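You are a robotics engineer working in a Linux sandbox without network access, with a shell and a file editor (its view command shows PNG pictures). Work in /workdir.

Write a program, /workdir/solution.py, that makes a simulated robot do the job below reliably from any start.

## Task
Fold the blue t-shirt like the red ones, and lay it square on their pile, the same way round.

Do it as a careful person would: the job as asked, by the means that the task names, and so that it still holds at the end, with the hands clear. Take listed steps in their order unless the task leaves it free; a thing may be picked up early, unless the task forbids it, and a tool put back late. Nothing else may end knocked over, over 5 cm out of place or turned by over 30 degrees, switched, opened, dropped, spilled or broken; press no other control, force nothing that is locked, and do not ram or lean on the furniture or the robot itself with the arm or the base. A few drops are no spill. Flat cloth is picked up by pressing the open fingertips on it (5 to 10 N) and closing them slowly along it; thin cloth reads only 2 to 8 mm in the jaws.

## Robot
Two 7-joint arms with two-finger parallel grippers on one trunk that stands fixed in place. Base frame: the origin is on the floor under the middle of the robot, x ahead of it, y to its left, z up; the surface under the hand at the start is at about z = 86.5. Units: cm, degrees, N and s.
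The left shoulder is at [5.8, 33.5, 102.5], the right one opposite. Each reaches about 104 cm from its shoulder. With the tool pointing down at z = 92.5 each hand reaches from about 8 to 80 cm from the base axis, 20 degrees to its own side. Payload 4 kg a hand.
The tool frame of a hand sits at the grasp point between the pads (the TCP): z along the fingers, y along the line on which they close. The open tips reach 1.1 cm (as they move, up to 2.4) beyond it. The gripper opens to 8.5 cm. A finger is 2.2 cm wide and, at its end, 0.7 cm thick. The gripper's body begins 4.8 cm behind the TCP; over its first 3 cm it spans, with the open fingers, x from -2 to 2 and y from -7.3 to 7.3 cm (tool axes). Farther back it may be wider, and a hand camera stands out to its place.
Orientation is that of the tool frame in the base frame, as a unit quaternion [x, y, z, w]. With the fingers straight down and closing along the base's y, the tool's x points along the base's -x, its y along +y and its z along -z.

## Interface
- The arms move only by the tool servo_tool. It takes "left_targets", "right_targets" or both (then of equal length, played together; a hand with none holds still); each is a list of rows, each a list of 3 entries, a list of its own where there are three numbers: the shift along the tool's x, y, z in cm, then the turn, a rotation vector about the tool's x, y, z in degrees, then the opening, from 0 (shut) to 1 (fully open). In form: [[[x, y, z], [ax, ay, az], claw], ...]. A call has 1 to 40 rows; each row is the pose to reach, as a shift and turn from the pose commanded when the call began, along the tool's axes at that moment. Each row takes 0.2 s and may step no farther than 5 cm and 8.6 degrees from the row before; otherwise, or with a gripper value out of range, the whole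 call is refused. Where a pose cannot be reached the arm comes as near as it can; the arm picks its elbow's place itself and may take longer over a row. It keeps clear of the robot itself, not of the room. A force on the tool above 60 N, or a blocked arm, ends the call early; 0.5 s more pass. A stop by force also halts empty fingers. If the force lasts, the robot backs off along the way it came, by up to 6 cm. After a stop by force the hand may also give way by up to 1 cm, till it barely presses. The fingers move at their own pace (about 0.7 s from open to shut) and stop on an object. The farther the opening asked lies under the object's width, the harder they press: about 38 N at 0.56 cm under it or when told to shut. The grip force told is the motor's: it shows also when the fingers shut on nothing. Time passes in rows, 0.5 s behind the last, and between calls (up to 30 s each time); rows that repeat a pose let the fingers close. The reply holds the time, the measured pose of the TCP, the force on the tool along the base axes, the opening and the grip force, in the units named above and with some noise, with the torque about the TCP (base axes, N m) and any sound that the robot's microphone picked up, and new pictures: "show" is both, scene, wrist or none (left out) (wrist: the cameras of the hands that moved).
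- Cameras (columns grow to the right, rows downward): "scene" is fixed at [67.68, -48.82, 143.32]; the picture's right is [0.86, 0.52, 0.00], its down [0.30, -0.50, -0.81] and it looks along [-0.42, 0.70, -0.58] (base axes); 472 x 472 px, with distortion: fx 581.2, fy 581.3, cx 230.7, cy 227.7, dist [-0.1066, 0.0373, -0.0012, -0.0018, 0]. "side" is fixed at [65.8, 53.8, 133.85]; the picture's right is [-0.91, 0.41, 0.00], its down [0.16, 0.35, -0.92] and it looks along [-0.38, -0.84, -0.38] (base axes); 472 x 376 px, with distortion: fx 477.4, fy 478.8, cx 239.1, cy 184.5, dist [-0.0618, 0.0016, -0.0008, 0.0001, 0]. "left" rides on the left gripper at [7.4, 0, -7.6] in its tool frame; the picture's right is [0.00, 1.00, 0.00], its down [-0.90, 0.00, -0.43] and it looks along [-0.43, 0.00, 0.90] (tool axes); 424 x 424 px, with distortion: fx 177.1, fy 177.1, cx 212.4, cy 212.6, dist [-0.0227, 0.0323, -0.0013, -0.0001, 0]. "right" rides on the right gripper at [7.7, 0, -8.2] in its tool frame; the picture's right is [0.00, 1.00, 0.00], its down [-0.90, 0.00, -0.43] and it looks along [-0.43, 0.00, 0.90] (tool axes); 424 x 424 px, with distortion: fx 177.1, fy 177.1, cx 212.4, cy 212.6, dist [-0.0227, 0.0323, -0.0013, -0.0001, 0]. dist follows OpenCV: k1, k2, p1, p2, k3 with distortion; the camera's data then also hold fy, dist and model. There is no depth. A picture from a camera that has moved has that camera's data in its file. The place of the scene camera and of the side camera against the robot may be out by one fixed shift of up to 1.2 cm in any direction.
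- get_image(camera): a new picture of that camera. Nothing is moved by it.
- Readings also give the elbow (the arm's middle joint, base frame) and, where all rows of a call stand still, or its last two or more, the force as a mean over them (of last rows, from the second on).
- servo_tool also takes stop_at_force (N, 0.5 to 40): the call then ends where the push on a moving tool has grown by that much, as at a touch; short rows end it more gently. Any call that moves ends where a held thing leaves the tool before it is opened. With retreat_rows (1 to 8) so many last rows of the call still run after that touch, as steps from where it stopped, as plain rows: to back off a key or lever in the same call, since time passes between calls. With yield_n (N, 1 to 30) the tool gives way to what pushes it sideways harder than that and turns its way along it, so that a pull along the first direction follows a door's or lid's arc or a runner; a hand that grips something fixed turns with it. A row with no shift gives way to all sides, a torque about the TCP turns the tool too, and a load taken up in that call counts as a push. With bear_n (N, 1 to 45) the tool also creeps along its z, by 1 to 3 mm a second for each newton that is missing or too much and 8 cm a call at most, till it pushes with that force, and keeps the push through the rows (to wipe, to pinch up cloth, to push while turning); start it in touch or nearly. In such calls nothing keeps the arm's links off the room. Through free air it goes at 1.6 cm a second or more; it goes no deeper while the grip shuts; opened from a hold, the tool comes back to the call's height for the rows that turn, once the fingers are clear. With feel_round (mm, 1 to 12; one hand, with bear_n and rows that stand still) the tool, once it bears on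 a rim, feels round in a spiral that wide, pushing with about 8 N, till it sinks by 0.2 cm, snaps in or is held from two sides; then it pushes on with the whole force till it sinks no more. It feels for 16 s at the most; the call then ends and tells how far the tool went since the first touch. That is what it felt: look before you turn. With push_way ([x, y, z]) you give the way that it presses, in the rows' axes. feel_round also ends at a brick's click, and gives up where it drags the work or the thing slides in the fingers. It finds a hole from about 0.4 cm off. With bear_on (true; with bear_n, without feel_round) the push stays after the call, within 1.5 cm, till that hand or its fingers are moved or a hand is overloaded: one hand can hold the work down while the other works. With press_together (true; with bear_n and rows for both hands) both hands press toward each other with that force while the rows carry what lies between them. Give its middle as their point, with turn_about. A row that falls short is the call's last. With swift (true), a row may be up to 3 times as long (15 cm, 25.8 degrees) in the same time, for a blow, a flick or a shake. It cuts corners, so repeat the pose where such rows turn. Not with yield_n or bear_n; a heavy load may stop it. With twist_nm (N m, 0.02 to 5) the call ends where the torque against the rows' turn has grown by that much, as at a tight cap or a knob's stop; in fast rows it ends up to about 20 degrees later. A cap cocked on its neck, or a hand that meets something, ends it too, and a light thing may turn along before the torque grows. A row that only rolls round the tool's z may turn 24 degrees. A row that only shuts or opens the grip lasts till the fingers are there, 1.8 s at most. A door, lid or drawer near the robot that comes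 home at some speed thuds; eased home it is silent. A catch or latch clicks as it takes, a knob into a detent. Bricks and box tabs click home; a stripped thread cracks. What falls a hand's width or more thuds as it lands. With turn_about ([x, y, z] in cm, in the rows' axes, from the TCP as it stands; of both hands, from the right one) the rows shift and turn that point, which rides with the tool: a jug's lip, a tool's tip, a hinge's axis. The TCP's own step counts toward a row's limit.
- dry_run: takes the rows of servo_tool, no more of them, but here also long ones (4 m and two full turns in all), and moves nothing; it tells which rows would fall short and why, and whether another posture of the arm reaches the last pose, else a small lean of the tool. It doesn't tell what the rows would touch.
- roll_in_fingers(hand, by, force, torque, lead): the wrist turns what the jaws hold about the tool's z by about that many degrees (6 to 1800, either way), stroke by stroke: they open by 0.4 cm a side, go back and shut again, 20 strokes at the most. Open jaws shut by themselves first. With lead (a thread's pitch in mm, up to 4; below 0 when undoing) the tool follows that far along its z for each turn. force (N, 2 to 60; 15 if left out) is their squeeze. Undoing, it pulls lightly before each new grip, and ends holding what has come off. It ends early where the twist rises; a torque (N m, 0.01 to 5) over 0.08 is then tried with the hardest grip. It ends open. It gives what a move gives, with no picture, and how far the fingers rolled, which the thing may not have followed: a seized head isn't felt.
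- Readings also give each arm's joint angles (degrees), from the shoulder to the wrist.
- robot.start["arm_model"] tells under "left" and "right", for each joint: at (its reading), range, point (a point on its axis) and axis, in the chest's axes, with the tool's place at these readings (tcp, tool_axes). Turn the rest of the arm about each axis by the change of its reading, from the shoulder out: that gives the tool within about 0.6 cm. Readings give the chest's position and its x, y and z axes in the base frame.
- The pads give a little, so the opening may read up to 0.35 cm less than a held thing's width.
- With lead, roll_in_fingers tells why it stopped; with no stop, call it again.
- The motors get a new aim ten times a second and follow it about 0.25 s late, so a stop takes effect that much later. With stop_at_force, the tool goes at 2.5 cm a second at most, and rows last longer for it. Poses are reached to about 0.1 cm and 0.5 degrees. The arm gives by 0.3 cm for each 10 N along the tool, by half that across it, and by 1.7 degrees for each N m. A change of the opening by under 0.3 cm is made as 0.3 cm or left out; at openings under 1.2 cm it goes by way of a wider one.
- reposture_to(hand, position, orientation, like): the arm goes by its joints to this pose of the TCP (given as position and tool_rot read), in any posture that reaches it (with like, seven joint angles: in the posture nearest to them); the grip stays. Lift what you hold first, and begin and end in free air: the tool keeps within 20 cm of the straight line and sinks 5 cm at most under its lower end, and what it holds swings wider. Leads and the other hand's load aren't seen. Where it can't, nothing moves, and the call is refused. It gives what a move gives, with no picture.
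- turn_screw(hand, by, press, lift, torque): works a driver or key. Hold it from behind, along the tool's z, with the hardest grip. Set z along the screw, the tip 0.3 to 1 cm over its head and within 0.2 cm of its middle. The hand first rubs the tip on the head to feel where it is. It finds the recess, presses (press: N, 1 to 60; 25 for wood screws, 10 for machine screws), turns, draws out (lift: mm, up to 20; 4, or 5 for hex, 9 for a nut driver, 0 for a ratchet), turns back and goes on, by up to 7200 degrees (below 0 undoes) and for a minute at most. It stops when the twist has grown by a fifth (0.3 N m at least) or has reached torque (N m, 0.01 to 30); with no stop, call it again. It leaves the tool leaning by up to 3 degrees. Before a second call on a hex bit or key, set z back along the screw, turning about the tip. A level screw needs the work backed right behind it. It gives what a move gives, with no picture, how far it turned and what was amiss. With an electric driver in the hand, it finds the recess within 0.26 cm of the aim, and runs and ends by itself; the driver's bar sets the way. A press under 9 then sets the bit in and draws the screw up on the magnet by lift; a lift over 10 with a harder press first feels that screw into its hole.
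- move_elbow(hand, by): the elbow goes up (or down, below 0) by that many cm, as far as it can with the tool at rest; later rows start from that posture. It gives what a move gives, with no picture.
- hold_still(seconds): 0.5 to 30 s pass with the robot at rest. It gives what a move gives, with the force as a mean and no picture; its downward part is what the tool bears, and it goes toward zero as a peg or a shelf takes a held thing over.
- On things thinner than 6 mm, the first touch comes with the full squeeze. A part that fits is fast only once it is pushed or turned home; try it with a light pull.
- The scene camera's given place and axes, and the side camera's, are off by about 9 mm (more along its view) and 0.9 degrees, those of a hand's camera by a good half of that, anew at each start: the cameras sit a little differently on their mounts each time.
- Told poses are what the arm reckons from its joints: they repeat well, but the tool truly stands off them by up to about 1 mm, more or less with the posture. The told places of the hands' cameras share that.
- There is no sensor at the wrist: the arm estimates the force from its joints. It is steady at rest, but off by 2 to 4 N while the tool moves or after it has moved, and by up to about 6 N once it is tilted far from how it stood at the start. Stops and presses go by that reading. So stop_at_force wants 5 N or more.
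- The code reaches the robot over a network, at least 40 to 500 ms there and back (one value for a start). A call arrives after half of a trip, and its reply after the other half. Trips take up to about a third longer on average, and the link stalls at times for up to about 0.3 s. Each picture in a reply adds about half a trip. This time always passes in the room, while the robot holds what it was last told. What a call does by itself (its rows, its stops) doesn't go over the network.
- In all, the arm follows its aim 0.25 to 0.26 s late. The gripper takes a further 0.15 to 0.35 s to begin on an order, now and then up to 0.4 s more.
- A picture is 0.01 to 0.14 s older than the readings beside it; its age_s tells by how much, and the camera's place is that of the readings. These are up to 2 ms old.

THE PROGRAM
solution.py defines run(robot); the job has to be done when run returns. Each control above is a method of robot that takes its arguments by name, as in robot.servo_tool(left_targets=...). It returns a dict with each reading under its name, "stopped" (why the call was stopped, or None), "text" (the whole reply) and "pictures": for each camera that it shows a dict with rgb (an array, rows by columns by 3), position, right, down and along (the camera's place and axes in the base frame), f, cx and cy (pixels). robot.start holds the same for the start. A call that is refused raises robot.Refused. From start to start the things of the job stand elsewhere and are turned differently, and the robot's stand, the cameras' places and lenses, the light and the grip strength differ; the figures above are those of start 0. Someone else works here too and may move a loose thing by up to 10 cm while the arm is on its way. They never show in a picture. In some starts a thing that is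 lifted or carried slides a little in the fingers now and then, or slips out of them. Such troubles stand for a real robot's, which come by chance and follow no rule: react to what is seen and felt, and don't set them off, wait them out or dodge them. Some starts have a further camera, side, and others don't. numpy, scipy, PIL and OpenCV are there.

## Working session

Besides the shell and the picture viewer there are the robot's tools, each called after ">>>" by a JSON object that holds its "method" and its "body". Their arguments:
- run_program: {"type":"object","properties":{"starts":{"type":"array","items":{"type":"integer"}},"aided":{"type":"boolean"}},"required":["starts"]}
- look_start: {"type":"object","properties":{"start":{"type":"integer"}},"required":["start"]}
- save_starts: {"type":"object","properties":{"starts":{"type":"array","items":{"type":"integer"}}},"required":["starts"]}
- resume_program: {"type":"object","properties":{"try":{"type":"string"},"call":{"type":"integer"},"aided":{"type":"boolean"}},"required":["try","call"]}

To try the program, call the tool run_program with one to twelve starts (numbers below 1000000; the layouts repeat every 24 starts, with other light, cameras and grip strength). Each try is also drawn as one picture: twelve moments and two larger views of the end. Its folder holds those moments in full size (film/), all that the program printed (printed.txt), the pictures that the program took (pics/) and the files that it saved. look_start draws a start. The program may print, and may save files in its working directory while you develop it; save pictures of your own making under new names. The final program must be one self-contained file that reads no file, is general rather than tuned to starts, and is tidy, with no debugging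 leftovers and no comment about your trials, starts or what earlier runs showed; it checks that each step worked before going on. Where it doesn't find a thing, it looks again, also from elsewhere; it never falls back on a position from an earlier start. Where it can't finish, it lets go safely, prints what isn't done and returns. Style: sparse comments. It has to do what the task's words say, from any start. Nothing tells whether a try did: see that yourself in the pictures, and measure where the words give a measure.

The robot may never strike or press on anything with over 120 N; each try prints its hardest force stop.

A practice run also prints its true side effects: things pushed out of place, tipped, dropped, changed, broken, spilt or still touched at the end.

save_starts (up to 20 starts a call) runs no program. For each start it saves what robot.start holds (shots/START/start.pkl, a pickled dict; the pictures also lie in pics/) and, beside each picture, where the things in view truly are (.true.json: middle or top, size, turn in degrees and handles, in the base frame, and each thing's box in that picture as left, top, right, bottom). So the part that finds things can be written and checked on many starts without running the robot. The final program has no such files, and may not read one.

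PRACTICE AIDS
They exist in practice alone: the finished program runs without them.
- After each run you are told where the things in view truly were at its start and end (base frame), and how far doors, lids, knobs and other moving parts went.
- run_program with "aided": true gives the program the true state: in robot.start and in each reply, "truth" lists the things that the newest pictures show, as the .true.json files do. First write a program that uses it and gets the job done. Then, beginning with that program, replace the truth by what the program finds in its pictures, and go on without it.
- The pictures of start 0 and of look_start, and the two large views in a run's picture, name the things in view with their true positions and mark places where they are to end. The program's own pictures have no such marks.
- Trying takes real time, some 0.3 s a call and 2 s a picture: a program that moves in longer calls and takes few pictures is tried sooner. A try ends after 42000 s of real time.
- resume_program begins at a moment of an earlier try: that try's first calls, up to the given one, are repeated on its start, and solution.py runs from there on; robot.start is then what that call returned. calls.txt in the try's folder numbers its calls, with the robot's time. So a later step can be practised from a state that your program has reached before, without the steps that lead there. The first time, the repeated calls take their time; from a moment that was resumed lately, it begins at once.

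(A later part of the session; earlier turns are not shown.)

View /workdir/tmp/f20.png

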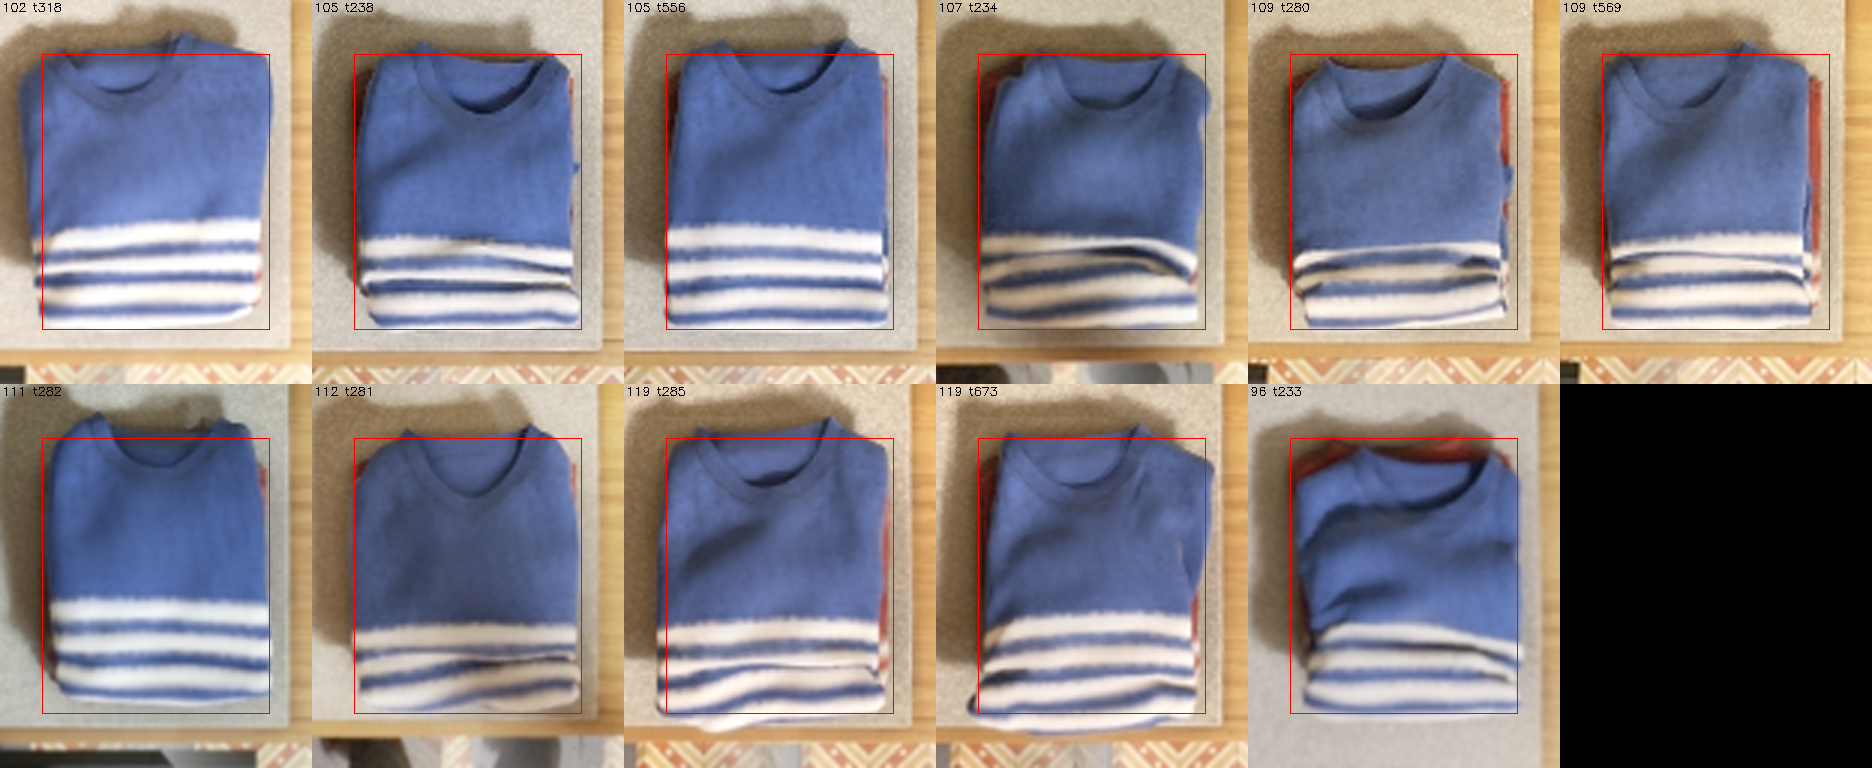

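```bash
cd /workdir; wc -l src/*.py; cat build.sh; cat src/p0.py src/p1.py
```

```text
   54 src/p0.py
  235 src/p1.py
  137 src/p2.py
  255 src/p3.py
  432 src/p4.py
 1113 total
#!/bin/sh
cd /workdir
cat src/p0.py src/p1.py src/p2.py src/p3.py src/p4.py > final.py
if [ "$1" = final ]; then cp final.py solution.py; else cat final.py dev/tail.py > solution.py; fi
python3 -m py_compile solution.py
"""Spread the blue t-shirt, fold it like the red ones and lay it on their pile."""
import contextlib
import re

import cv2
import numpy as np
from scipy import ndimage as ndi
from scipy.optimize import least_squares, minimize
from scipy.spatial.transform import Rotation

HANDS = ("left", "right")
SIDE = {"left": 1, "right": -1}
SHOULDER = {h: np.array([5.8, 33.5 * SIDE[h], 102.5]) for h in HANDS}
TABLE = 86.5


class GiveUp(Exception):
    """The job can't be finished."""


class Mishap(Exception):
    """A step went wrong; a new look tells how to go on."""


def vec(*a):
    return np.array(a, float)


def at(xy, z):
    return vec(xy[0], xy[1], z)


def norm(v):
    return float(np.linalg.norm(v))


def unit(v):
    return v / max(norm(v), 1e-9)


def wrap(a):
    return (a + 180.0) % 360.0 - 180.0


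def heading(v):
    return np.degrees(np.arctan2(v[1], v[0]))


def toward(a):
    return vec(np.cos(np.radians(a)), np.sin(np.radians(a)))


def leftward(v):
    return vec(-v[1], v[0])


# ---------------------------------------------------------------- seeing

CELL = 0.25
GX, GY = np.meshgrid(np.arange(10, 100, CELL), np.arange(-100, 100, CELL), indexing="ij")


def points(mask):
    return np.stack([GX[mask], GY[mask]], -1)


def sample(field, p):
    index = (p[..., 0] - GX[0, 0]) / CELL, (p[..., 1] - GY[0, 0]) / CELL
    return ndi.map_coordinates(field.astype(np.float32), index, order=1)


def morph(mask, op, radius):
    n = 2 * int(round(radius / CELL)) + 1
    return cv2.morphologyEx(mask.astype(np.uint8), op, cv2.getStructuringElement(cv2.MORPH_ELLIPSE, (n, n))) > 0


def largest(mask):
    label, _ = ndi.label(mask)
    return label == 1 + np.argmax(np.bincount(label.ravel(), minlength=2)[1:])


def area(mask):
    return mask.sum() * CELL ** 2


def outline(mask):
    found, _ = cv2.findContours(mask.astype(np.uint8), cv2.RETR_EXTERNAL, cv2.CHAIN_APPROX_NONE)
    j, i = max(found, key=len)[:, 0].T
    return np.stack([GX[i, j], GY[i, j]], -1)


def camera(pic, fix):
    axes = np.array([pic["right"], pic["down"], pic["along"]]).T
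    return pic["position"] + axes @ fix[:3], axes @ Rotation.from_rotvec(fix[3:], degrees=True).as_matrix()


class View:
    """A hand camera's picture laid on a level plane, its colours taken relative to the mat's."""

    def __init__(self, pic, fix, z):
        eye, axes = camera(pic, fix)
        x, y, depth = np.moveaxis((np.stack([GX, GY, np.full_like(GX, z)], -1) - eye) @ axes, -1, 0)
        x, y = x / np.maximum(depth, 1e-3), y / np.maximum(depth, 1e-3)
        k1, k2, p1, p2, k3 = pic.get("dist", np.zeros(5))
        r2 = np.minimum(x * x + y * y, 9.0)
        gain = 1 + r2 * (k1 + r2 * (k2 + r2 * k3))
        u = pic["cx"] + pic["f"] * (x * gain + 2 * p1 * x * y + p2 * (r2 + 2 * x * x))
        v = pic["cy"] + pic.get("fy", pic["f"]) * (y * gain + p1 * (r2 + 2 * y * y) + 2 * p2 * x * y)
        past_fingers = (y < 0.08) | ((np.abs(x) < 0.22) & (y < 0.55))
        self.seen = (depth > 0) & (u > 1) & (u < pic["rgb"].shape[1] - 2) & (v > 1) & past_fingers
        self.slant = np.hypot(GX - eye[0], GY - eye[1]) / (eye[2] - z)
        self.rgb = cv2.remap(pic["rgb"].astype(np.float32), u.astype(np.float32), v.astype(np.float32), cv2.INTER_LINEAR) + 3
        r, g, b = np.moveaxis(cv2.GaussianBlur(self.rgb, (0, 0), 1.5), -1, 0)
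        warm = (r - b) / (r + b)
        grey = self.seen & (self.slant < 1.0) & (g > 45) & (warm > -0.06) & (warm < 0.24)
        r, g, b = np.moveaxis(self.rgb / np.median(self.rgb[grey if grey.sum() > 200 else self.seen], 0), -1, 0)
        self.blue = (b - r) / (b + r + 0.04)
        self.red = (r - 2 * g + b) / (r + g + b + 0.06) * (r > b)
        self.light = g

    def speckle(self):
        g = np.log(self.rgb.sum(-1))
        g = cv2.GaussianBlur(g, (0, 0), 0.7) - cv2.GaussianBlur(g, (0, 0), 3)
        mat = self.seen & (np.abs(self.blue) < 0.1) & (self.slant < 1.3) & (self.light > 0.4)
        return np.clip(g, -0.06, 0.06), morph(mat, cv2.MORPH_ERODE, 1.0)


def match_speckle(a, b, half=20, search=16):
    """Rows of x, y in the first view and x, y of the same patch of mat in the second."""
    rows, wide = [], half + search
    both = ndi.minimum_filter(a[1] & b[1], 2 * half + 1)
    both[:wide] = both[-wide:] = both[:, :wide] = both[:, -wide:] = False
    for i, j in np.argwhere(both[::half, ::half]) * half:
        c = cv2.matchTemplate(b[0][i - wide:i + wide + 1, j - wide:j + wide + 1],
                              a[0][i - half:i + half + 1, j - half:j + half + 1], cv2.TM_CCOEFF_NORMED)
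        k, l = np.unravel_index(c.argmax(), c.shape)
        if 0 < min(k, l) and max(k, l) < 2 * search and c.max() > c.mean() + 4.5 * c.std():
            peak = [n - search + 0.5 * (s[0] - s[2]) / (s[0] - 2 * s[1] + s[2] - 1e-9)
                    for n, s in ((k, c[k - 1:k + 2, l]), (l, c[k, l - 1:l + 2]))]
            rows.append((GX[i, j], GY[i, j], GX[i, j] + CELL * peak[0], GY[i, j] + CELL * peak[1]))
    return np.array(rows)


class Eyes:
    """Learns how the hand cameras sit on their mounts by making their views of the mat agree."""

    def __init__(self):
        self.fix = np.zeros(12)
        self.shots, self.links = [], []

    def learn(self, pics):
        if len(self.shots) >= 16:
            return
        for h, pic in pics.items():
            shot = (h, pic, View(pic, np.zeros(6), TABLE).speckle())
            for other in self.shots:
                rows = match_speckle(shot[2], other[2])
                if len(rows):
                    self.links.append((shot, other, rows))
            self.shots.append(shot)
        if self.links:
            for loss, scale in (("soft_l1", 0.3), ("cauchy", 0.1)):
                self.fix = least_squares(self.mismatch, self.fix, loss=loss, f_scale=scale).x

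    def mismatch(self, fix):
        def place(shot, xy):
            told_eye, told_axes = camera(shot[1], np.zeros(6))
            eye, axes = camera(shot[1], fix[:6] if shot[0] == "left" else fix[6:])
            ray = (np.c_[xy, np.full(len(xy), TABLE)] - told_eye) @ told_axes @ axes.T
            return eye[:2] + ray[:, :2] * (TABLE - eye[2]) / ray[:, 2:]
        errors = [(place(a, rows[:, :2]) - place(b, rows[:, 2:])).ravel() for a, b, rows in self.links]
        return np.concatenate(errors + [0.1 * fix])

    def views(self, shots, z):
        return [View(pic, self.fix[:6] if h == "left" else self.fix[6:], z) for h, pic in shots]


def merged(views, name):
    weight = np.array([v.seen / (0.3 + v.slant ** 2) ** 4 for v in views])
    field = sum(w * getattr(v, name) for w, v in zip(weight, views)) / np.maximum(weight.sum(0), 1e-12)
    return field.astype(np.float32)


def find_mat(views, inside):
    """Near, far, right and left edge of the mat round a point on it; nan where one isn't seen."""
    seen = np.any([v.seen for v in views], 0)
    blue = merged(views, "blue")
    bare = morph(seen & (blue < 0.12) & (merged(views, "red") < 0.1), cv2.MORPH_ERODE, 0.5)
    edges = []
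    for axis, grid in enumerate((GX, GY)):
        band = np.abs(GY - inside[1]) < 30 if axis == 0 else (GX > edges[0] + 2) & (GX < edges[1] - 2)
        line = grid[:, 0] if axis == 0 else grid[0]
        for sign in (-1, 1):
            inner, outer = np.roll(blue, 3 * sign, axis), np.roll(blue, -3 * sign, axis)
            valid = band & np.roll(bare, 3 * sign, axis) & np.roll(seen, -3 * sign, axis)
            step = np.where(valid & (inner > -0.25) & (outer < -0.15), np.clip(inner - outer, 0, 0.3), 0)
            count = valid.sum(1 - axis)
            score = step.sum(1 - axis) / np.maximum(count, 1) * (count * CELL > 12) * (sign * (line - inside[axis]) > 0)
            strong, n = ndi.label(score > 0.08)
            first = strong == (1 if sign > 0 else n)
            edges.append(np.average(line[first], weights=score[first] ** 2) if n else np.nan)
    return np.array(edges)


class Cloth:
    """The blue shirt, or the red pile, as seen from above."""

    def __init__(self, views, dye="blue", within=True):
        blue, self.light = merged(views, "blue"), merged(views, "light")
        dyed = morph((blue > 0.19 if dye == "blue" else merged(views, "red") > 0.06) & within, cv2.MORPH_OPEN, 0.3)
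        if dye == "blue":
            # Between the white stripes the blue is thin and shows pale.
            dyed |= morph(largest(dyed), cv2.MORPH_DILATE, 10.0) & (cv2.GaussianBlur(blue, (0, 0), 0.7) > 0.13) & within
        body = largest(morph(dyed, cv2.MORPH_CLOSE, 1.8))
        beside = morph(body, cv2.MORPH_DILATE, 2.0)
        around = morph(body, cv2.MORPH_DILATE, 5.0) & ~beside & (np.abs(blue) < 0.1) & (self.light > 0)
        bright = self.light > 1.17 * (np.percentile(self.light[around], 80) if around.any() else 1.0)
        white = morph(beside & ~dyed & bright & (blue > -0.1) & within, cv2.MORPH_OPEN, 0.3)
        self.mask = ndi.binary_fill_holes(largest(body | morph(body & dyed | white, cv2.MORPH_CLOSE, 0.8) & beside))
        self.stripes = morph(morph(self.mask, cv2.MORPH_ERODE, 0.5) & ~dyed & (blue < 0.12), cv2.MORPH_OPEN, 0.3)
        self.print = morph(morph(self.stripes, cv2.MORPH_CLOSE, 1.5), cv2.MORPH_OPEN, 1.0)
        self.found = area(self.mask) > 100
        if self.found:
            self.points, self.edge = points(self.mask), outline(self.mask)
            self.centre = self.points.mean(0)

    def around(self, p, radius):
        return np.linalg.norm(self.points - p, axis=1) < radius

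    def farthest(self, direction, among=None):
        p = self.edge if among is None or not among.any() else self.edge[among]
        reach = p @ direction
        return p[reach > reach.max() - 0.4].mean(0)

    def corner(self, guess, outward, radius=4.5):
        gap = np.linalg.norm(self.edge - guess, axis=1)
        return self.farthest(outward, gap < max(radius, gap.min() + 2))

    def inward(self, p, radius=4.5):
        near = self.points[self.around(p, radius)]
        return unit((near.mean(0) if len(near) else self.centre) - p)

    def free_corner(self, shunned=()):
        """The square, smooth, outlying corner of a crumpled garment: a cuff's or the hem's."""
        shade = np.log(self.light[self.mask] + 1e-3)
        core = morph(self.mask, cv2.MORPH_ERODE, 0.5)[self.mask]

        def flaw(p):
            fill = self.around(p, 3.0).sum() * CELL ** 2 / (9 * np.pi)
            patch = shade[core & self.around(p, 3.5)]
            rough = patch.std() if len(patch) > 9 else 1.0
            outlying = min(norm(p - self.centre), 11.0)
            return abs(fill - 0.28) + 0.7 * rough - 0.02 * outlying + any(norm(p - q) < 4 for q in shunned)
        return min(self.edge, key=flaw)


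class Box:
    """The rectangle that a folded garment fills; up is its direction nearest to the robot's x."""

    def __init__(self, cloth):
        chords = (np.roll(cloth.edge, 30, 0) - cloth.edge) @ [1, 1j]
        self.up = toward(np.angle((chords ** 4).sum(), deg=True) / 4)
        self.left = leftward(self.up)
        axes = np.array([self.up, self.left])
        local = cloth.points @ axes.T
        ends = np.quantile(local[:, 0], [0.001, 0.999])
        edge = cloth.edge @ axes.T
        sides = np.quantile(edge[np.abs(edge[:, 0] - ends.mean()) < 0.38 * np.ptp(ends), 1], [0.25, 0.75])
        self.size = vec(np.ptp(ends), np.ptp(sides)) + CELL
        self.centre = vec(ends.mean(), sides.mean()) @ axes
        self.fill = area(cloth.mask) / self.size.prod()
        out = np.abs(edge[:, 1] - sides.mean()) - np.ptp(sides) / 2
        self.overhang = out.max()
        self.bulge = np.sign(edge[out.argmax(), 1] - sides.mean()) * self.left, cloth.edge[out.argmax()]

    def place(self, along, across):
        return self.centre + along * self.up + across * self.left

    def covers(self, p, margin=0.0):
        return bool(np.all(np.abs(np.array([self.up, self.left]) @ (p[:2] - self.centre)) < self.size / 2 + margin))

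    def follow(self, views, hidden):
        """Moves the box of the red pile to where red shows beside what hides it."""
        shown = np.any([v.seen for v in views], 0) & ~hidden
        score = np.where(merged(views, "red") > 0.06, 1, -1) * shown * CELL ** 2
        spots = np.stack(np.meshgrid(*[np.arange(-64, 65) * CELL] * 2, indexing="ij"), -1)
        shape = np.all(np.abs(spots @ np.array([self.up, self.left]).T) < self.size / 2 - 0.5, -1)
        score = cv2.filter2D(score, -1, shape.astype(float)) - 6 * np.hypot(GX - self.centre[0], GY - self.centre[1])
        self.centre = points(score == score.max())[0]
```

```bash
cd /workdir; cat src/p2.py src/p3.py
```

```text
# ---------------------------------------------------------------- the shirt's pattern

# Half of the flat shirt as (along from the hem, across from the middle), and the print on its front.
HEM, ARMPIT, CUFF, SEAM, NECK = vec(0, 16), vec(25.4, 16), vec(32.3, 24.8), vec(39.3, 14), vec(43.3, 5.2)
TORSO = [HEM, ARMPIT, SEAM, NECK, vec(42, 0)]
SLEEVE = [ARMPIT, vec(24.4, 20), CUFF, SEAM]
PRINT = [vec(11.5, 12.3), vec(27, 12.3)]
MIDDLE = vec(22, 0)
PATCH = np.stack(np.meshgrid(np.arange(-40, 40, 0.5), np.arange(-40, 40, 0.5), indexing="ij"), -1).astype(np.float32)


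def sided(p, side):
    return p * vec(1, side)


def drawn(*halves):
    image = np.zeros((640, 640), np.uint8)
    for half in halves:
        ring = np.array(half + [sided(p, -1) for p in half[::-1]])
        cv2.fillPoly(image, [np.round((ring - MIDDLE + 40.2) * 8).astype(np.int32)[:, ::-1]], 255)
    return cv2.resize(image.astype(np.float32) / 255, (160, 160), interpolation=cv2.INTER_AREA)


PATTERN = np.dstack([drawn(TORSO), drawn(TORSO, SLEEVE), drawn(PRINT)])


class Pose:
    """Where the pattern lies: its hem's middle, the way to the collar and the way to its left as seen from above."""

    def __init__(self, origin, up, left=None):
        self.origin, self.up = origin, up
        self.left = leftward(up) if left is None else left

    def world(self, p):
        return self.origin + p[0] * self.up + p[1] * self.left

    def local(self, p):
        return (p - self.origin) @ np.array([self.up, self.left]).T

    def mirrored(self, point, normal):
        flip = np.eye(2) - 2 * np.outer(normal, normal)
        return Pose(point + flip @ (self.origin - point), flip @ self.up, flip @ self.left)

    def render(self, centre):
        start = (self.local(centre - 40) - MIDDLE + 40) * 2
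        warp = vec((self.left[1], self.left[0], start[1]), (self.up[1], self.up[0], start[0]))
        return cv2.warpAffine(PATTERN, warp, (160, 160), flags=cv2.INTER_LINEAR | cv2.WARP_INVERSE_MAP)


def misfit(model, mask):
    """Cells where the torso is missing or cloth lies outside the pattern; sleeves curl, so they count less."""
    return np.maximum(mask - model[..., 1], 0) + (1 - mask) * (0.7 * model[..., 0] + 0.3 * model[..., 1])


def polish(cost, guesses, steps):
    tries = [minimize(cost, g, method="Nelder-Mead",
                      options={"initial_simplex": np.vstack([g, g + np.diag(steps)]), "xatol": 0.1, "fatol": 0.3})
             for g in guesses]
    return min(tries, key=lambda t: t.fun).x


class Flat:
    """The shirt taken as lying open, at least at its hem. Errors are areas in cm2."""

    def __init__(self, cloth):
        centre, spot = cloth.centre, PATCH + cloth.centre
        mask, printed = sample(cloth.mask, spot), sample(cloth.print, spot)
        self.face_up = area(cloth.print) > 70

        def pose(x):
            return Pose(centre + x[:2] - MIDDLE[0] * toward(x[2]), toward(x[2]))

        def errors(x):
            p = pose(x)
            model = p.render(centre)
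            stray = printed - self.face_up * model[..., 2]
            wrong = misfit(model, mask) + np.maximum(0.5 * stray, -0.2 * stray)
            low = spot @ p.up < p.origin @ p.up + 21
            return wrong[low].sum() / 4, wrong[~low].sum() / 4

        def cost(x):
            low, high = errors(x)
            return low + 0.4 * high

        guesses = sorted((np.r_[shift * toward(a), a] for a in range(0, 360, 10) for shift in (0, 4)), key=cost)
        best = polish(cost, guesses[:6], [2, 2, 6])
        self.pose = pose(best)
        self.hem_error, self.top_error = errors(best)
        self.hem_open = self.hem_error < 85 and self.top_error < 520


class Doubled:
    """The shirt taken as folded once along a long side of its outline."""

    def __init__(self, cloth):
        centre = cloth.centre
        mask = sample(cloth.mask, PATCH + centre)

        def poses(x):
            pose = Pose(centre + x[:2] - MIDDLE[0] * toward(x[2]), toward(x[2]))
            return pose, pose.mirrored(centre + x[4] * toward(x[3]), toward(x[3]))

        def model(x):
            kept = np.clip((x[4] - PATCH @ toward(x[3]).astype(np.float32)) * 2 + 0.5, 0, 1)[..., None]
            return np.maximum(*[p.render(centre) for p in poses(x)]) * kept

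        def cost(x):
            return misfit(model(x), mask).sum() / 4

        guesses = []
        for a, offset in self.long_sides(cloth.edge - centre):
            normal, along = toward(a), leftward(toward(a))
            for turn in range(0, 360, 10):
                for depth in (0, 4, 8):
                    x = np.r_[(offset - depth) * normal, turn, a, offset]
                    shape = model(x)[..., 1]
                    x[:2] -= along * (shape * (PATCH @ along)).sum() / shape.sum()
                    guesses.append(x)
        best = polish(cost, sorted(guesses, key=cost)[:6], [2, 2, 6, 4, 1.5])
        self.error = cost(best)
        self.cuffs = []
        for side in (1, -1):
            pose = min(poses(best), key=lambda p: p.world(sided(CUFF, side)) @ toward(best[3]))
            tip = pose.world(sided(CUFF, side))
            self.cuffs.append((tip, unit(tip - pose.world(sided(vec(30, 12), side)))))

    @staticmethod
    def long_sides(edge):
        hull = cv2.approxPolyDP(cv2.convexHull(edge.astype(np.float32)), 2.5, True)[:, 0]
        sides = sorted(zip(hull, np.roll(hull, 1, 0)), key=lambda s: -norm(s[0] - s[1]))[:2]
        for a, b in sides:
            normal = unit(leftward(b - a))
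            normal *= np.sign(a @ normal)
            for turn in (-6, 0, 6):
                yield heading(normal) + turn, a @ normal - 2.0


# ---------------------------------------------------------------- the arms

TIP = 2.45
UPPER_ARM, FOREARM, WRIST = 42.1, 31.4, 31.0
# Balls that cover a hand (camera, gripper, wrist): x, y, z in the tool frame, and radius.
BULK = np.array([[10, 4, -9.5, 1.2], [10, -4, -9.5, 1.2], [0, 4, -8, 3.2], [0, -4, -8, 3.2],
                 [0, 0, -16, 4.7], [0, 0, -WRIST, 6]])
LEANS = np.stack(np.meshgrid(*[np.arange(-110, 111, 2.5)] * 2), -1).reshape(-1, 2)
UPRIGHT = vec(0, 0)
UP = vec(0, 0, 1)
BITE = 0.45


def tool_axes(yaw, lean):
    """The camera at heading yaw, the fingers tipped from straight down by lean, a level vector in degrees."""
    lean = np.asarray(lean, float)
    tipped = Rotation.from_rotvec(np.stack([lean[..., 1], -lean[..., 0], 0 * lean[..., 0]], -1), degrees=True)
    turned = Rotation.from_rotvec(np.multiply.outer(yaw, UP), degrees=True)
    return (tipped * turned).as_matrix() @ np.diag([1.0, -1.0, -1.0])


def yaw_and_lean(axes):
    lean = unit(axes[:2, 2]) * np.degrees(np.arccos(np.clip(-axes[2, 2], -1, 1)))
    return -heading(axes[:, 0] @ tool_axes(0.0, lean)), lean


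def high_elbow(arm):
    """The highest place of the elbow, given the wrist's; both from the shoulder."""
    d = np.linalg.norm(arm, axis=-1, keepdims=True)
    along = np.minimum((UPPER_ARM ** 2 - FOREARM ** 2 + d * d) / (2 * d), UPPER_ARM)
    up = UP - arm * arm[..., 2:] / d ** 2
    return arm * along / d + up / np.linalg.norm(up, axis=-1, keepdims=True) * np.sqrt(UPPER_ARM ** 2 - along ** 2)


class Rig:
    """Moves the hands. A pose is (place of the shut fingertips, tool axes, opening)."""

    def __init__(self, robot):
        self.robot, self.state = robot, dict(robot.start)
        self.claw = dict.fromkeys(HANDS, 1.0)
        self.yaw = dict.fromkeys(HANDS, 0.0)
        self.wall, self.flank = 75.0, 41.0

    def call(self, name, **args):
        reply = getattr(self.robot, name)(**args)
        self.state.update(reply)
        return reply

    def axes(self, h):
        return Rotation.from_quat(self.state[h + "_tool_rot"]).as_matrix()

    def tip(self, h):
        return self.state[h + "_position"] + TIP * self.axes(h)[:, 2]

    def holds(self, h):
        return self.claw[h] == 0 and self.state[h + "_opening"] > 0.1

    def strain(self, h, tip, axes, other=None):
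        """How far, in cm, poses go past the arm's reach or into the robot, the wall, the table or the other hand's half."""
        balls = tip + np.einsum("nij,kj->nki", axes, BULK[:, :3] - TIP * UP)
        arm = balls[:, -1] - SHOULDER[h]
        span = np.linalg.norm(arm, axis=1)
        forearm = arm - high_elbow(arm)
        bend = np.arccos(np.clip((forearm * axes[:, :, 2]).sum(1) / np.linalg.norm(forearm, axis=1), -1, 1))
        body = 19 + np.clip((-SIDE[h] * balls[:, -1, 1] - 15) / 2, 0, 5)
        excess = [span - 71.5, 35 - span, (np.degrees(bend) - 110) / 2, body - balls[:, -1, 0],
                  5 * (balls[..., 0] + BULK[:, 3] - self.wall).max(1),
                  5 * (TABLE + 1.5 + BULK[:, 3] - balls[..., 2]).max(1)]
        if other is not None:
            excess.append(((balls - (tip + other) / 2)[..., :2] @ unit((other - tip)[:2]) + BULK[:, 3]).max(1))
        return np.maximum(excess, 0).sum(0)

    def lean_for(self, h, tip, yaw, lean=UPRIGHT, other=None):
        leans = np.vstack([lean, LEANS])
        cost = 100 * self.strain(h, tip, tool_axes(yaw, leans), other) + np.linalg.norm(leans - lean, axis=1)
        return leans[cost.argmin()]

    def reaches(self, h, tip, yaw):
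        """Whether the arm gets there at its full stretch."""
        return self.strain(h, tip, tool_axes(yaw, LEANS)).min() < 1.2

    def pose(self, h, tip, yaw, claw, lean=UPRIGHT, other=None):
        return tip, tool_axes(yaw, self.lean_for(h, tip, yaw, lean, other)), claw

    def grip(self, h, tip, closing, other=None, bound=None):
        """Cost, yaw and axes of the best pose that has both fingertips level and closes near the given heading.

        If the hand is bound for a far place, it already leans and turns as it will have to there."""
        swing, tilt = (g.ravel() for g in np.meshgrid(np.arange(-130, 131, 5.0), np.arange(-40, 56, 2.5)))
        yaw = heading(tip - SHOULDER[h]) + swing
        leans = (tilt * toward(yaw)).T
        axes = tool_axes(yaw, leans)
        off = (yaw - closing) % 180 - 90
        cost = 20 * self.strain(h, tip, axes, other) + (off / 20) ** 2 + (swing / 90) ** 2
        if bound is not None:
            leans -= self.lean_for(h, bound, -90.0)
            cost += ((yaw - heading(bound - SHOULDER[h])) / 75) ** 4 + (off / 10) ** 2
        cost += (leans ** 2).sum(1) / 25 ** 2
        best = cost.argmin()
        return cost[best], yaw[best], axes[best]

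    def mind_elbow(self, rows):
        """Raises the left elbow if it has swung out toward the flank; returns how many rows may run before the next check."""
        top = SHOULDER["left"] + high_elbow(self.tip("left") - (TIP + WRIST) * self.axes("left")[:, 2] - SHOULDER["left"])
        y = self.state["left_elbow"][1]
        if y - top[1] > max(self.flank - y, 3.0):
            with contextlib.suppress(self.robot.Refused):
                self.call("move_elbow", hand="left", by=15.0)
        steps = [max(norm(b[0] - a[0]) / 4.7, norm(b[1] - a[1]) / 0.2) for a, b in zip(rows, rows[1:])]
        return 1 + int(np.searchsorted(np.cumsum(steps), max((self.flank - self.state["left_elbow"][1]) / 1.6, 4.5)))

    def play(self, rows, show="none", **options):
        """Sends rows of poses; a move that ends early goes on only if nothing was hit or lost."""
        held = [h for h in rows if self.holds(h)]
        count, done = len(next(iter(rows.values()))), 0
        while done < count:
            batch, targets = min(40, self.mind_elbow(rows["left"][done:]) if "left" in rows else count - done), {}
            for h in rows:
                start, axes = vec(*self.state[h + "_position"]), self.axes(h)
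                targets[h + "_targets"] = [
                    [((tip - TIP * a[:, 2] - start) @ axes).tolist(),
                     Rotation.from_matrix(axes.T @ a).as_rotvec(degrees=True).tolist(), float(claw)]
                    for tip, a, claw in rows[h][done:done + batch]]
            try:
                reply = self.call("servo_tool", show=show if done + batch == count else "none", **targets, **options)
            except self.robot.Refused as why:
                raise Mishap(f"a move was refused: {why}")
            row = re.search(r"(?:stopped in|arm can:) row (\d+)", f"{reply['stopped']} {reply['text']}")
            done += min(int(row.group(1)), batch) if row else batch
            for h in rows:
                self.claw[h] = rows[h][done - 1][2]
            if reply["stopped"]:
                if "left the tool" not in reply["stopped"] or not all(self.holds(h) or self.claw[h] for h in held):
                    raise Mishap(reply["stopped"])
            elif row and any(norm(self.tip(h) - rows[h][done - 1][0]) > 2.0 for h in rows):
                raise Mishap("an arm fell short of where it was sent")
            if row and done < count:
                return self.move({h: rows[h][done:] for h in rows}, show=show, **options)
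        return reply

    def move(self, ways, step=4.7, **options):
        """Takes the hands, in step with each other, through lists of poses."""
        last = {h: (self.tip(h), self.axes(h)) for h in ways}
        rows = {h: [] for h in ways}
        for k in range(max(map(len, ways.values()))):
            legs = {}
            for h, way in ways.items():
                (tip, axes, claw), (old_tip, old_axes) = way[min(k, len(way) - 1)], last[h]
                legs[h] = tip - old_tip, Rotation.from_matrix(old_axes.T @ axes).as_rotvec(), claw
            count = int(max(max((norm(d) + TIP * norm(turn)) / step, np.degrees(norm(turn)) / 8.2)
                            for d, turn, _ in legs.values())) + 1
            for h, (d, turn, claw) in legs.items():
                tip, axes = last[h]
                rows[h] += [(tip + u * d, axes @ Rotation.from_rotvec(u * turn).as_matrix(), claw)
                            for u in np.arange(1, count + 1) / count]
                last[h] = rows[h][-1][:2]
        return self.play(rows, **options)

    def shifted(self, h, shift, claw):
        yaw, lean = yaw_and_lean(self.axes(h))
        return self.pose(h, self.tip(h) + shift, yaw, claw, lean)

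    def cleared(self, h):
        """The hand's pose, raised if need be to pass over what lies on the table."""
        short = TABLE + 10 - self.tip(h)[2]
        return self.shifted(h, (short + 1) * UP, self.claw[h]) if short > 0 else (self.tip(h), self.axes(h), self.claw[h])

    def reposture(self, h, tip, axes):
        """Goes to a pose with the elbow straight above the line from shoulder to wrist."""
        out = heading(tip - (TIP + WRIST) * axes[:, 2] - SHOULDER[h])
        self.call("reposture_to", hand=h, position=(tip - TIP * axes[:, 2]).tolist(),
                  orientation=Rotation.from_matrix(axes).as_quat().tolist(), like=[-SIDE[h] * out, 10, 0, 75, 0, 95, 0])

    def home(self, h):
        """A pose with the hand camera outward, where it stays clear of the table when the tool leans to reach."""
        tip = vec(40, 22 * SIDE[h], 118)
        return self.pose(h, tip, heading(tip - SHOULDER[h]), 1.0)

    def retire(self):
        """Takes the hands home one at a time, so that each can make way for the other."""
        for h in 2 * HANDS:
            if norm(self.tip(h) - self.home(h)[0]) > 2:
                with contextlib.suppress(Mishap):
                    rise = max(TABLE + 20 - self.tip(h)[2], 0)
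                    self.move({h: [self.shifted(h, vec(0, 2 * SIDE[h], rise), BITE), self.home(h)]})
        for h in HANDS:
            if self.tip(h)[2] > TABLE + 12:
                with contextlib.suppress(self.robot.Refused):
                    self.reposture(h, *self.home(h)[:2])

    def untwist(self):
        """Undoes the roll that the upper arms gather from move to move; it would swing the elbows out."""
        for h in HANDS:
            if abs(self.state[h + "_joint angles"][2]) > 20 and self.tip(h)[2] > TABLE + 20 and not self.holds(h):
                with contextlib.suppress(self.robot.Refused):
                    self.reposture(h, self.tip(h), self.axes(h))

    def pinch(self, spots, idle=None, bound=None, claw=BITE, thick=0.0):
        """Pinches up cloth at {hand: (point on the surface, closing heading)} while the idle hand goes to its pose.

        A hand that gets nothing, or less than the thickness wanted, tries once more, deeper."""
        self.untwist()
        ways, goals = {h: [self.cleared(h), pose] for h, pose in (idle or {}).items()}, {}
        for h, (point, closing) in spots.items():
            other = next((spots[k][0] for k in spots if k != h), None)
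            cost, self.yaw[h], axes = self.grip(h, point, closing, other, bound and bound[h])
            if cost > 80:
                raise Mishap("the cloth is out of reach there")
            goals[h] = point + 1.1 * abs(axes[2, 0]) * UP, axes
            above = self.pose(h, point + 11 * UP, self.yaw[h], claw, yaw_and_lean(axes)[1], other)
            ways[h] = [self.cleared(h), above, (goals[h][0] + 2.5 * UP, axes, claw)]
        self.move(ways)
        for depth in (0.0, 0.25):
            empty = [h for h in spots if not self.holds(h) or self.state[h + "_opening"] < thick]
            if depth and empty:
                self.move({h: [(goals[h][0] + UP, goals[h][1], claw)] * 5 for h in empty})
            if empty:
                self.play({h: self.closing_rows(goals[h][0] - depth * UP, goals[h][1], claw) for h in empty})
        if not all(self.holds(h) for h in spots):
            raise Mishap("the fingers shut on nothing")

    @staticmethod
    def closing_rows(tip, axes, claw):
        # The slight rocking keeps the rows short, so the fingers close at an even, slow pace.
        heights = (1.2, 0.4, 0.1, -0.13, -0.08, -0.03, 0, 0, 0, 0, 0, 0)
        shares = (1, 1, 1, 1, 0.8, 0.6, 0.4, 0.2, 0, 0, 0, 0)
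        return [(tip + z * UP + 0.15 * (i % 2) * axes[:, 0], axes, claw * share)
                for i, (z, share) in enumerate(zip(heights, shares))]

    def carry(self, paths, turn=0.0, leans=None, **options):
        """Takes held cloth along {hand: [fingertip places]}, the wrists turning with it."""
        ways = {}
        for h, path in paths.items():
            other = next((paths[k] for k in paths if k != h), [None] * len(path))
            self.yaw[h] += turn
            wanted = leans[h] if leans else [UPRIGHT] * len(path)
            ways[h] = [self.pose(h, p, self.yaw[h], 0.0, lean, q) for p, q, lean in zip(path, other, wanted)]
        self.move(ways, **options)
        if not all(self.holds(h) for h in paths):
            raise Mishap("the cloth slipped out of the fingers")

    def release(self, wipes, claw=BITE):
        """Opens the hands and draws each off along its level wipe, then up."""
        ways = {}
        for h, wipe in wipes.items():
            ways[h] = [self.shifted(h, at(u * wipe, z), claw)
                       for u, z in ((0, 0), (0.02, 0), (0.2, 0), (0.45, 0), (0.7, 0), (1, 0.5), (1, 4), (1, 12))]
        self.move(ways)

    def back_off(self, hands, claw=0.35):
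        """Opens the hands and draws each back along its fingers, then up."""
        self.move({h: [self.shifted(h, z * UP - back * self.axes(h)[:, 2], claw)
                       for back, z in ((0, 0), (0, 0), (0.2, 0), (3, 1), (3, 9))] for h in hands})
```

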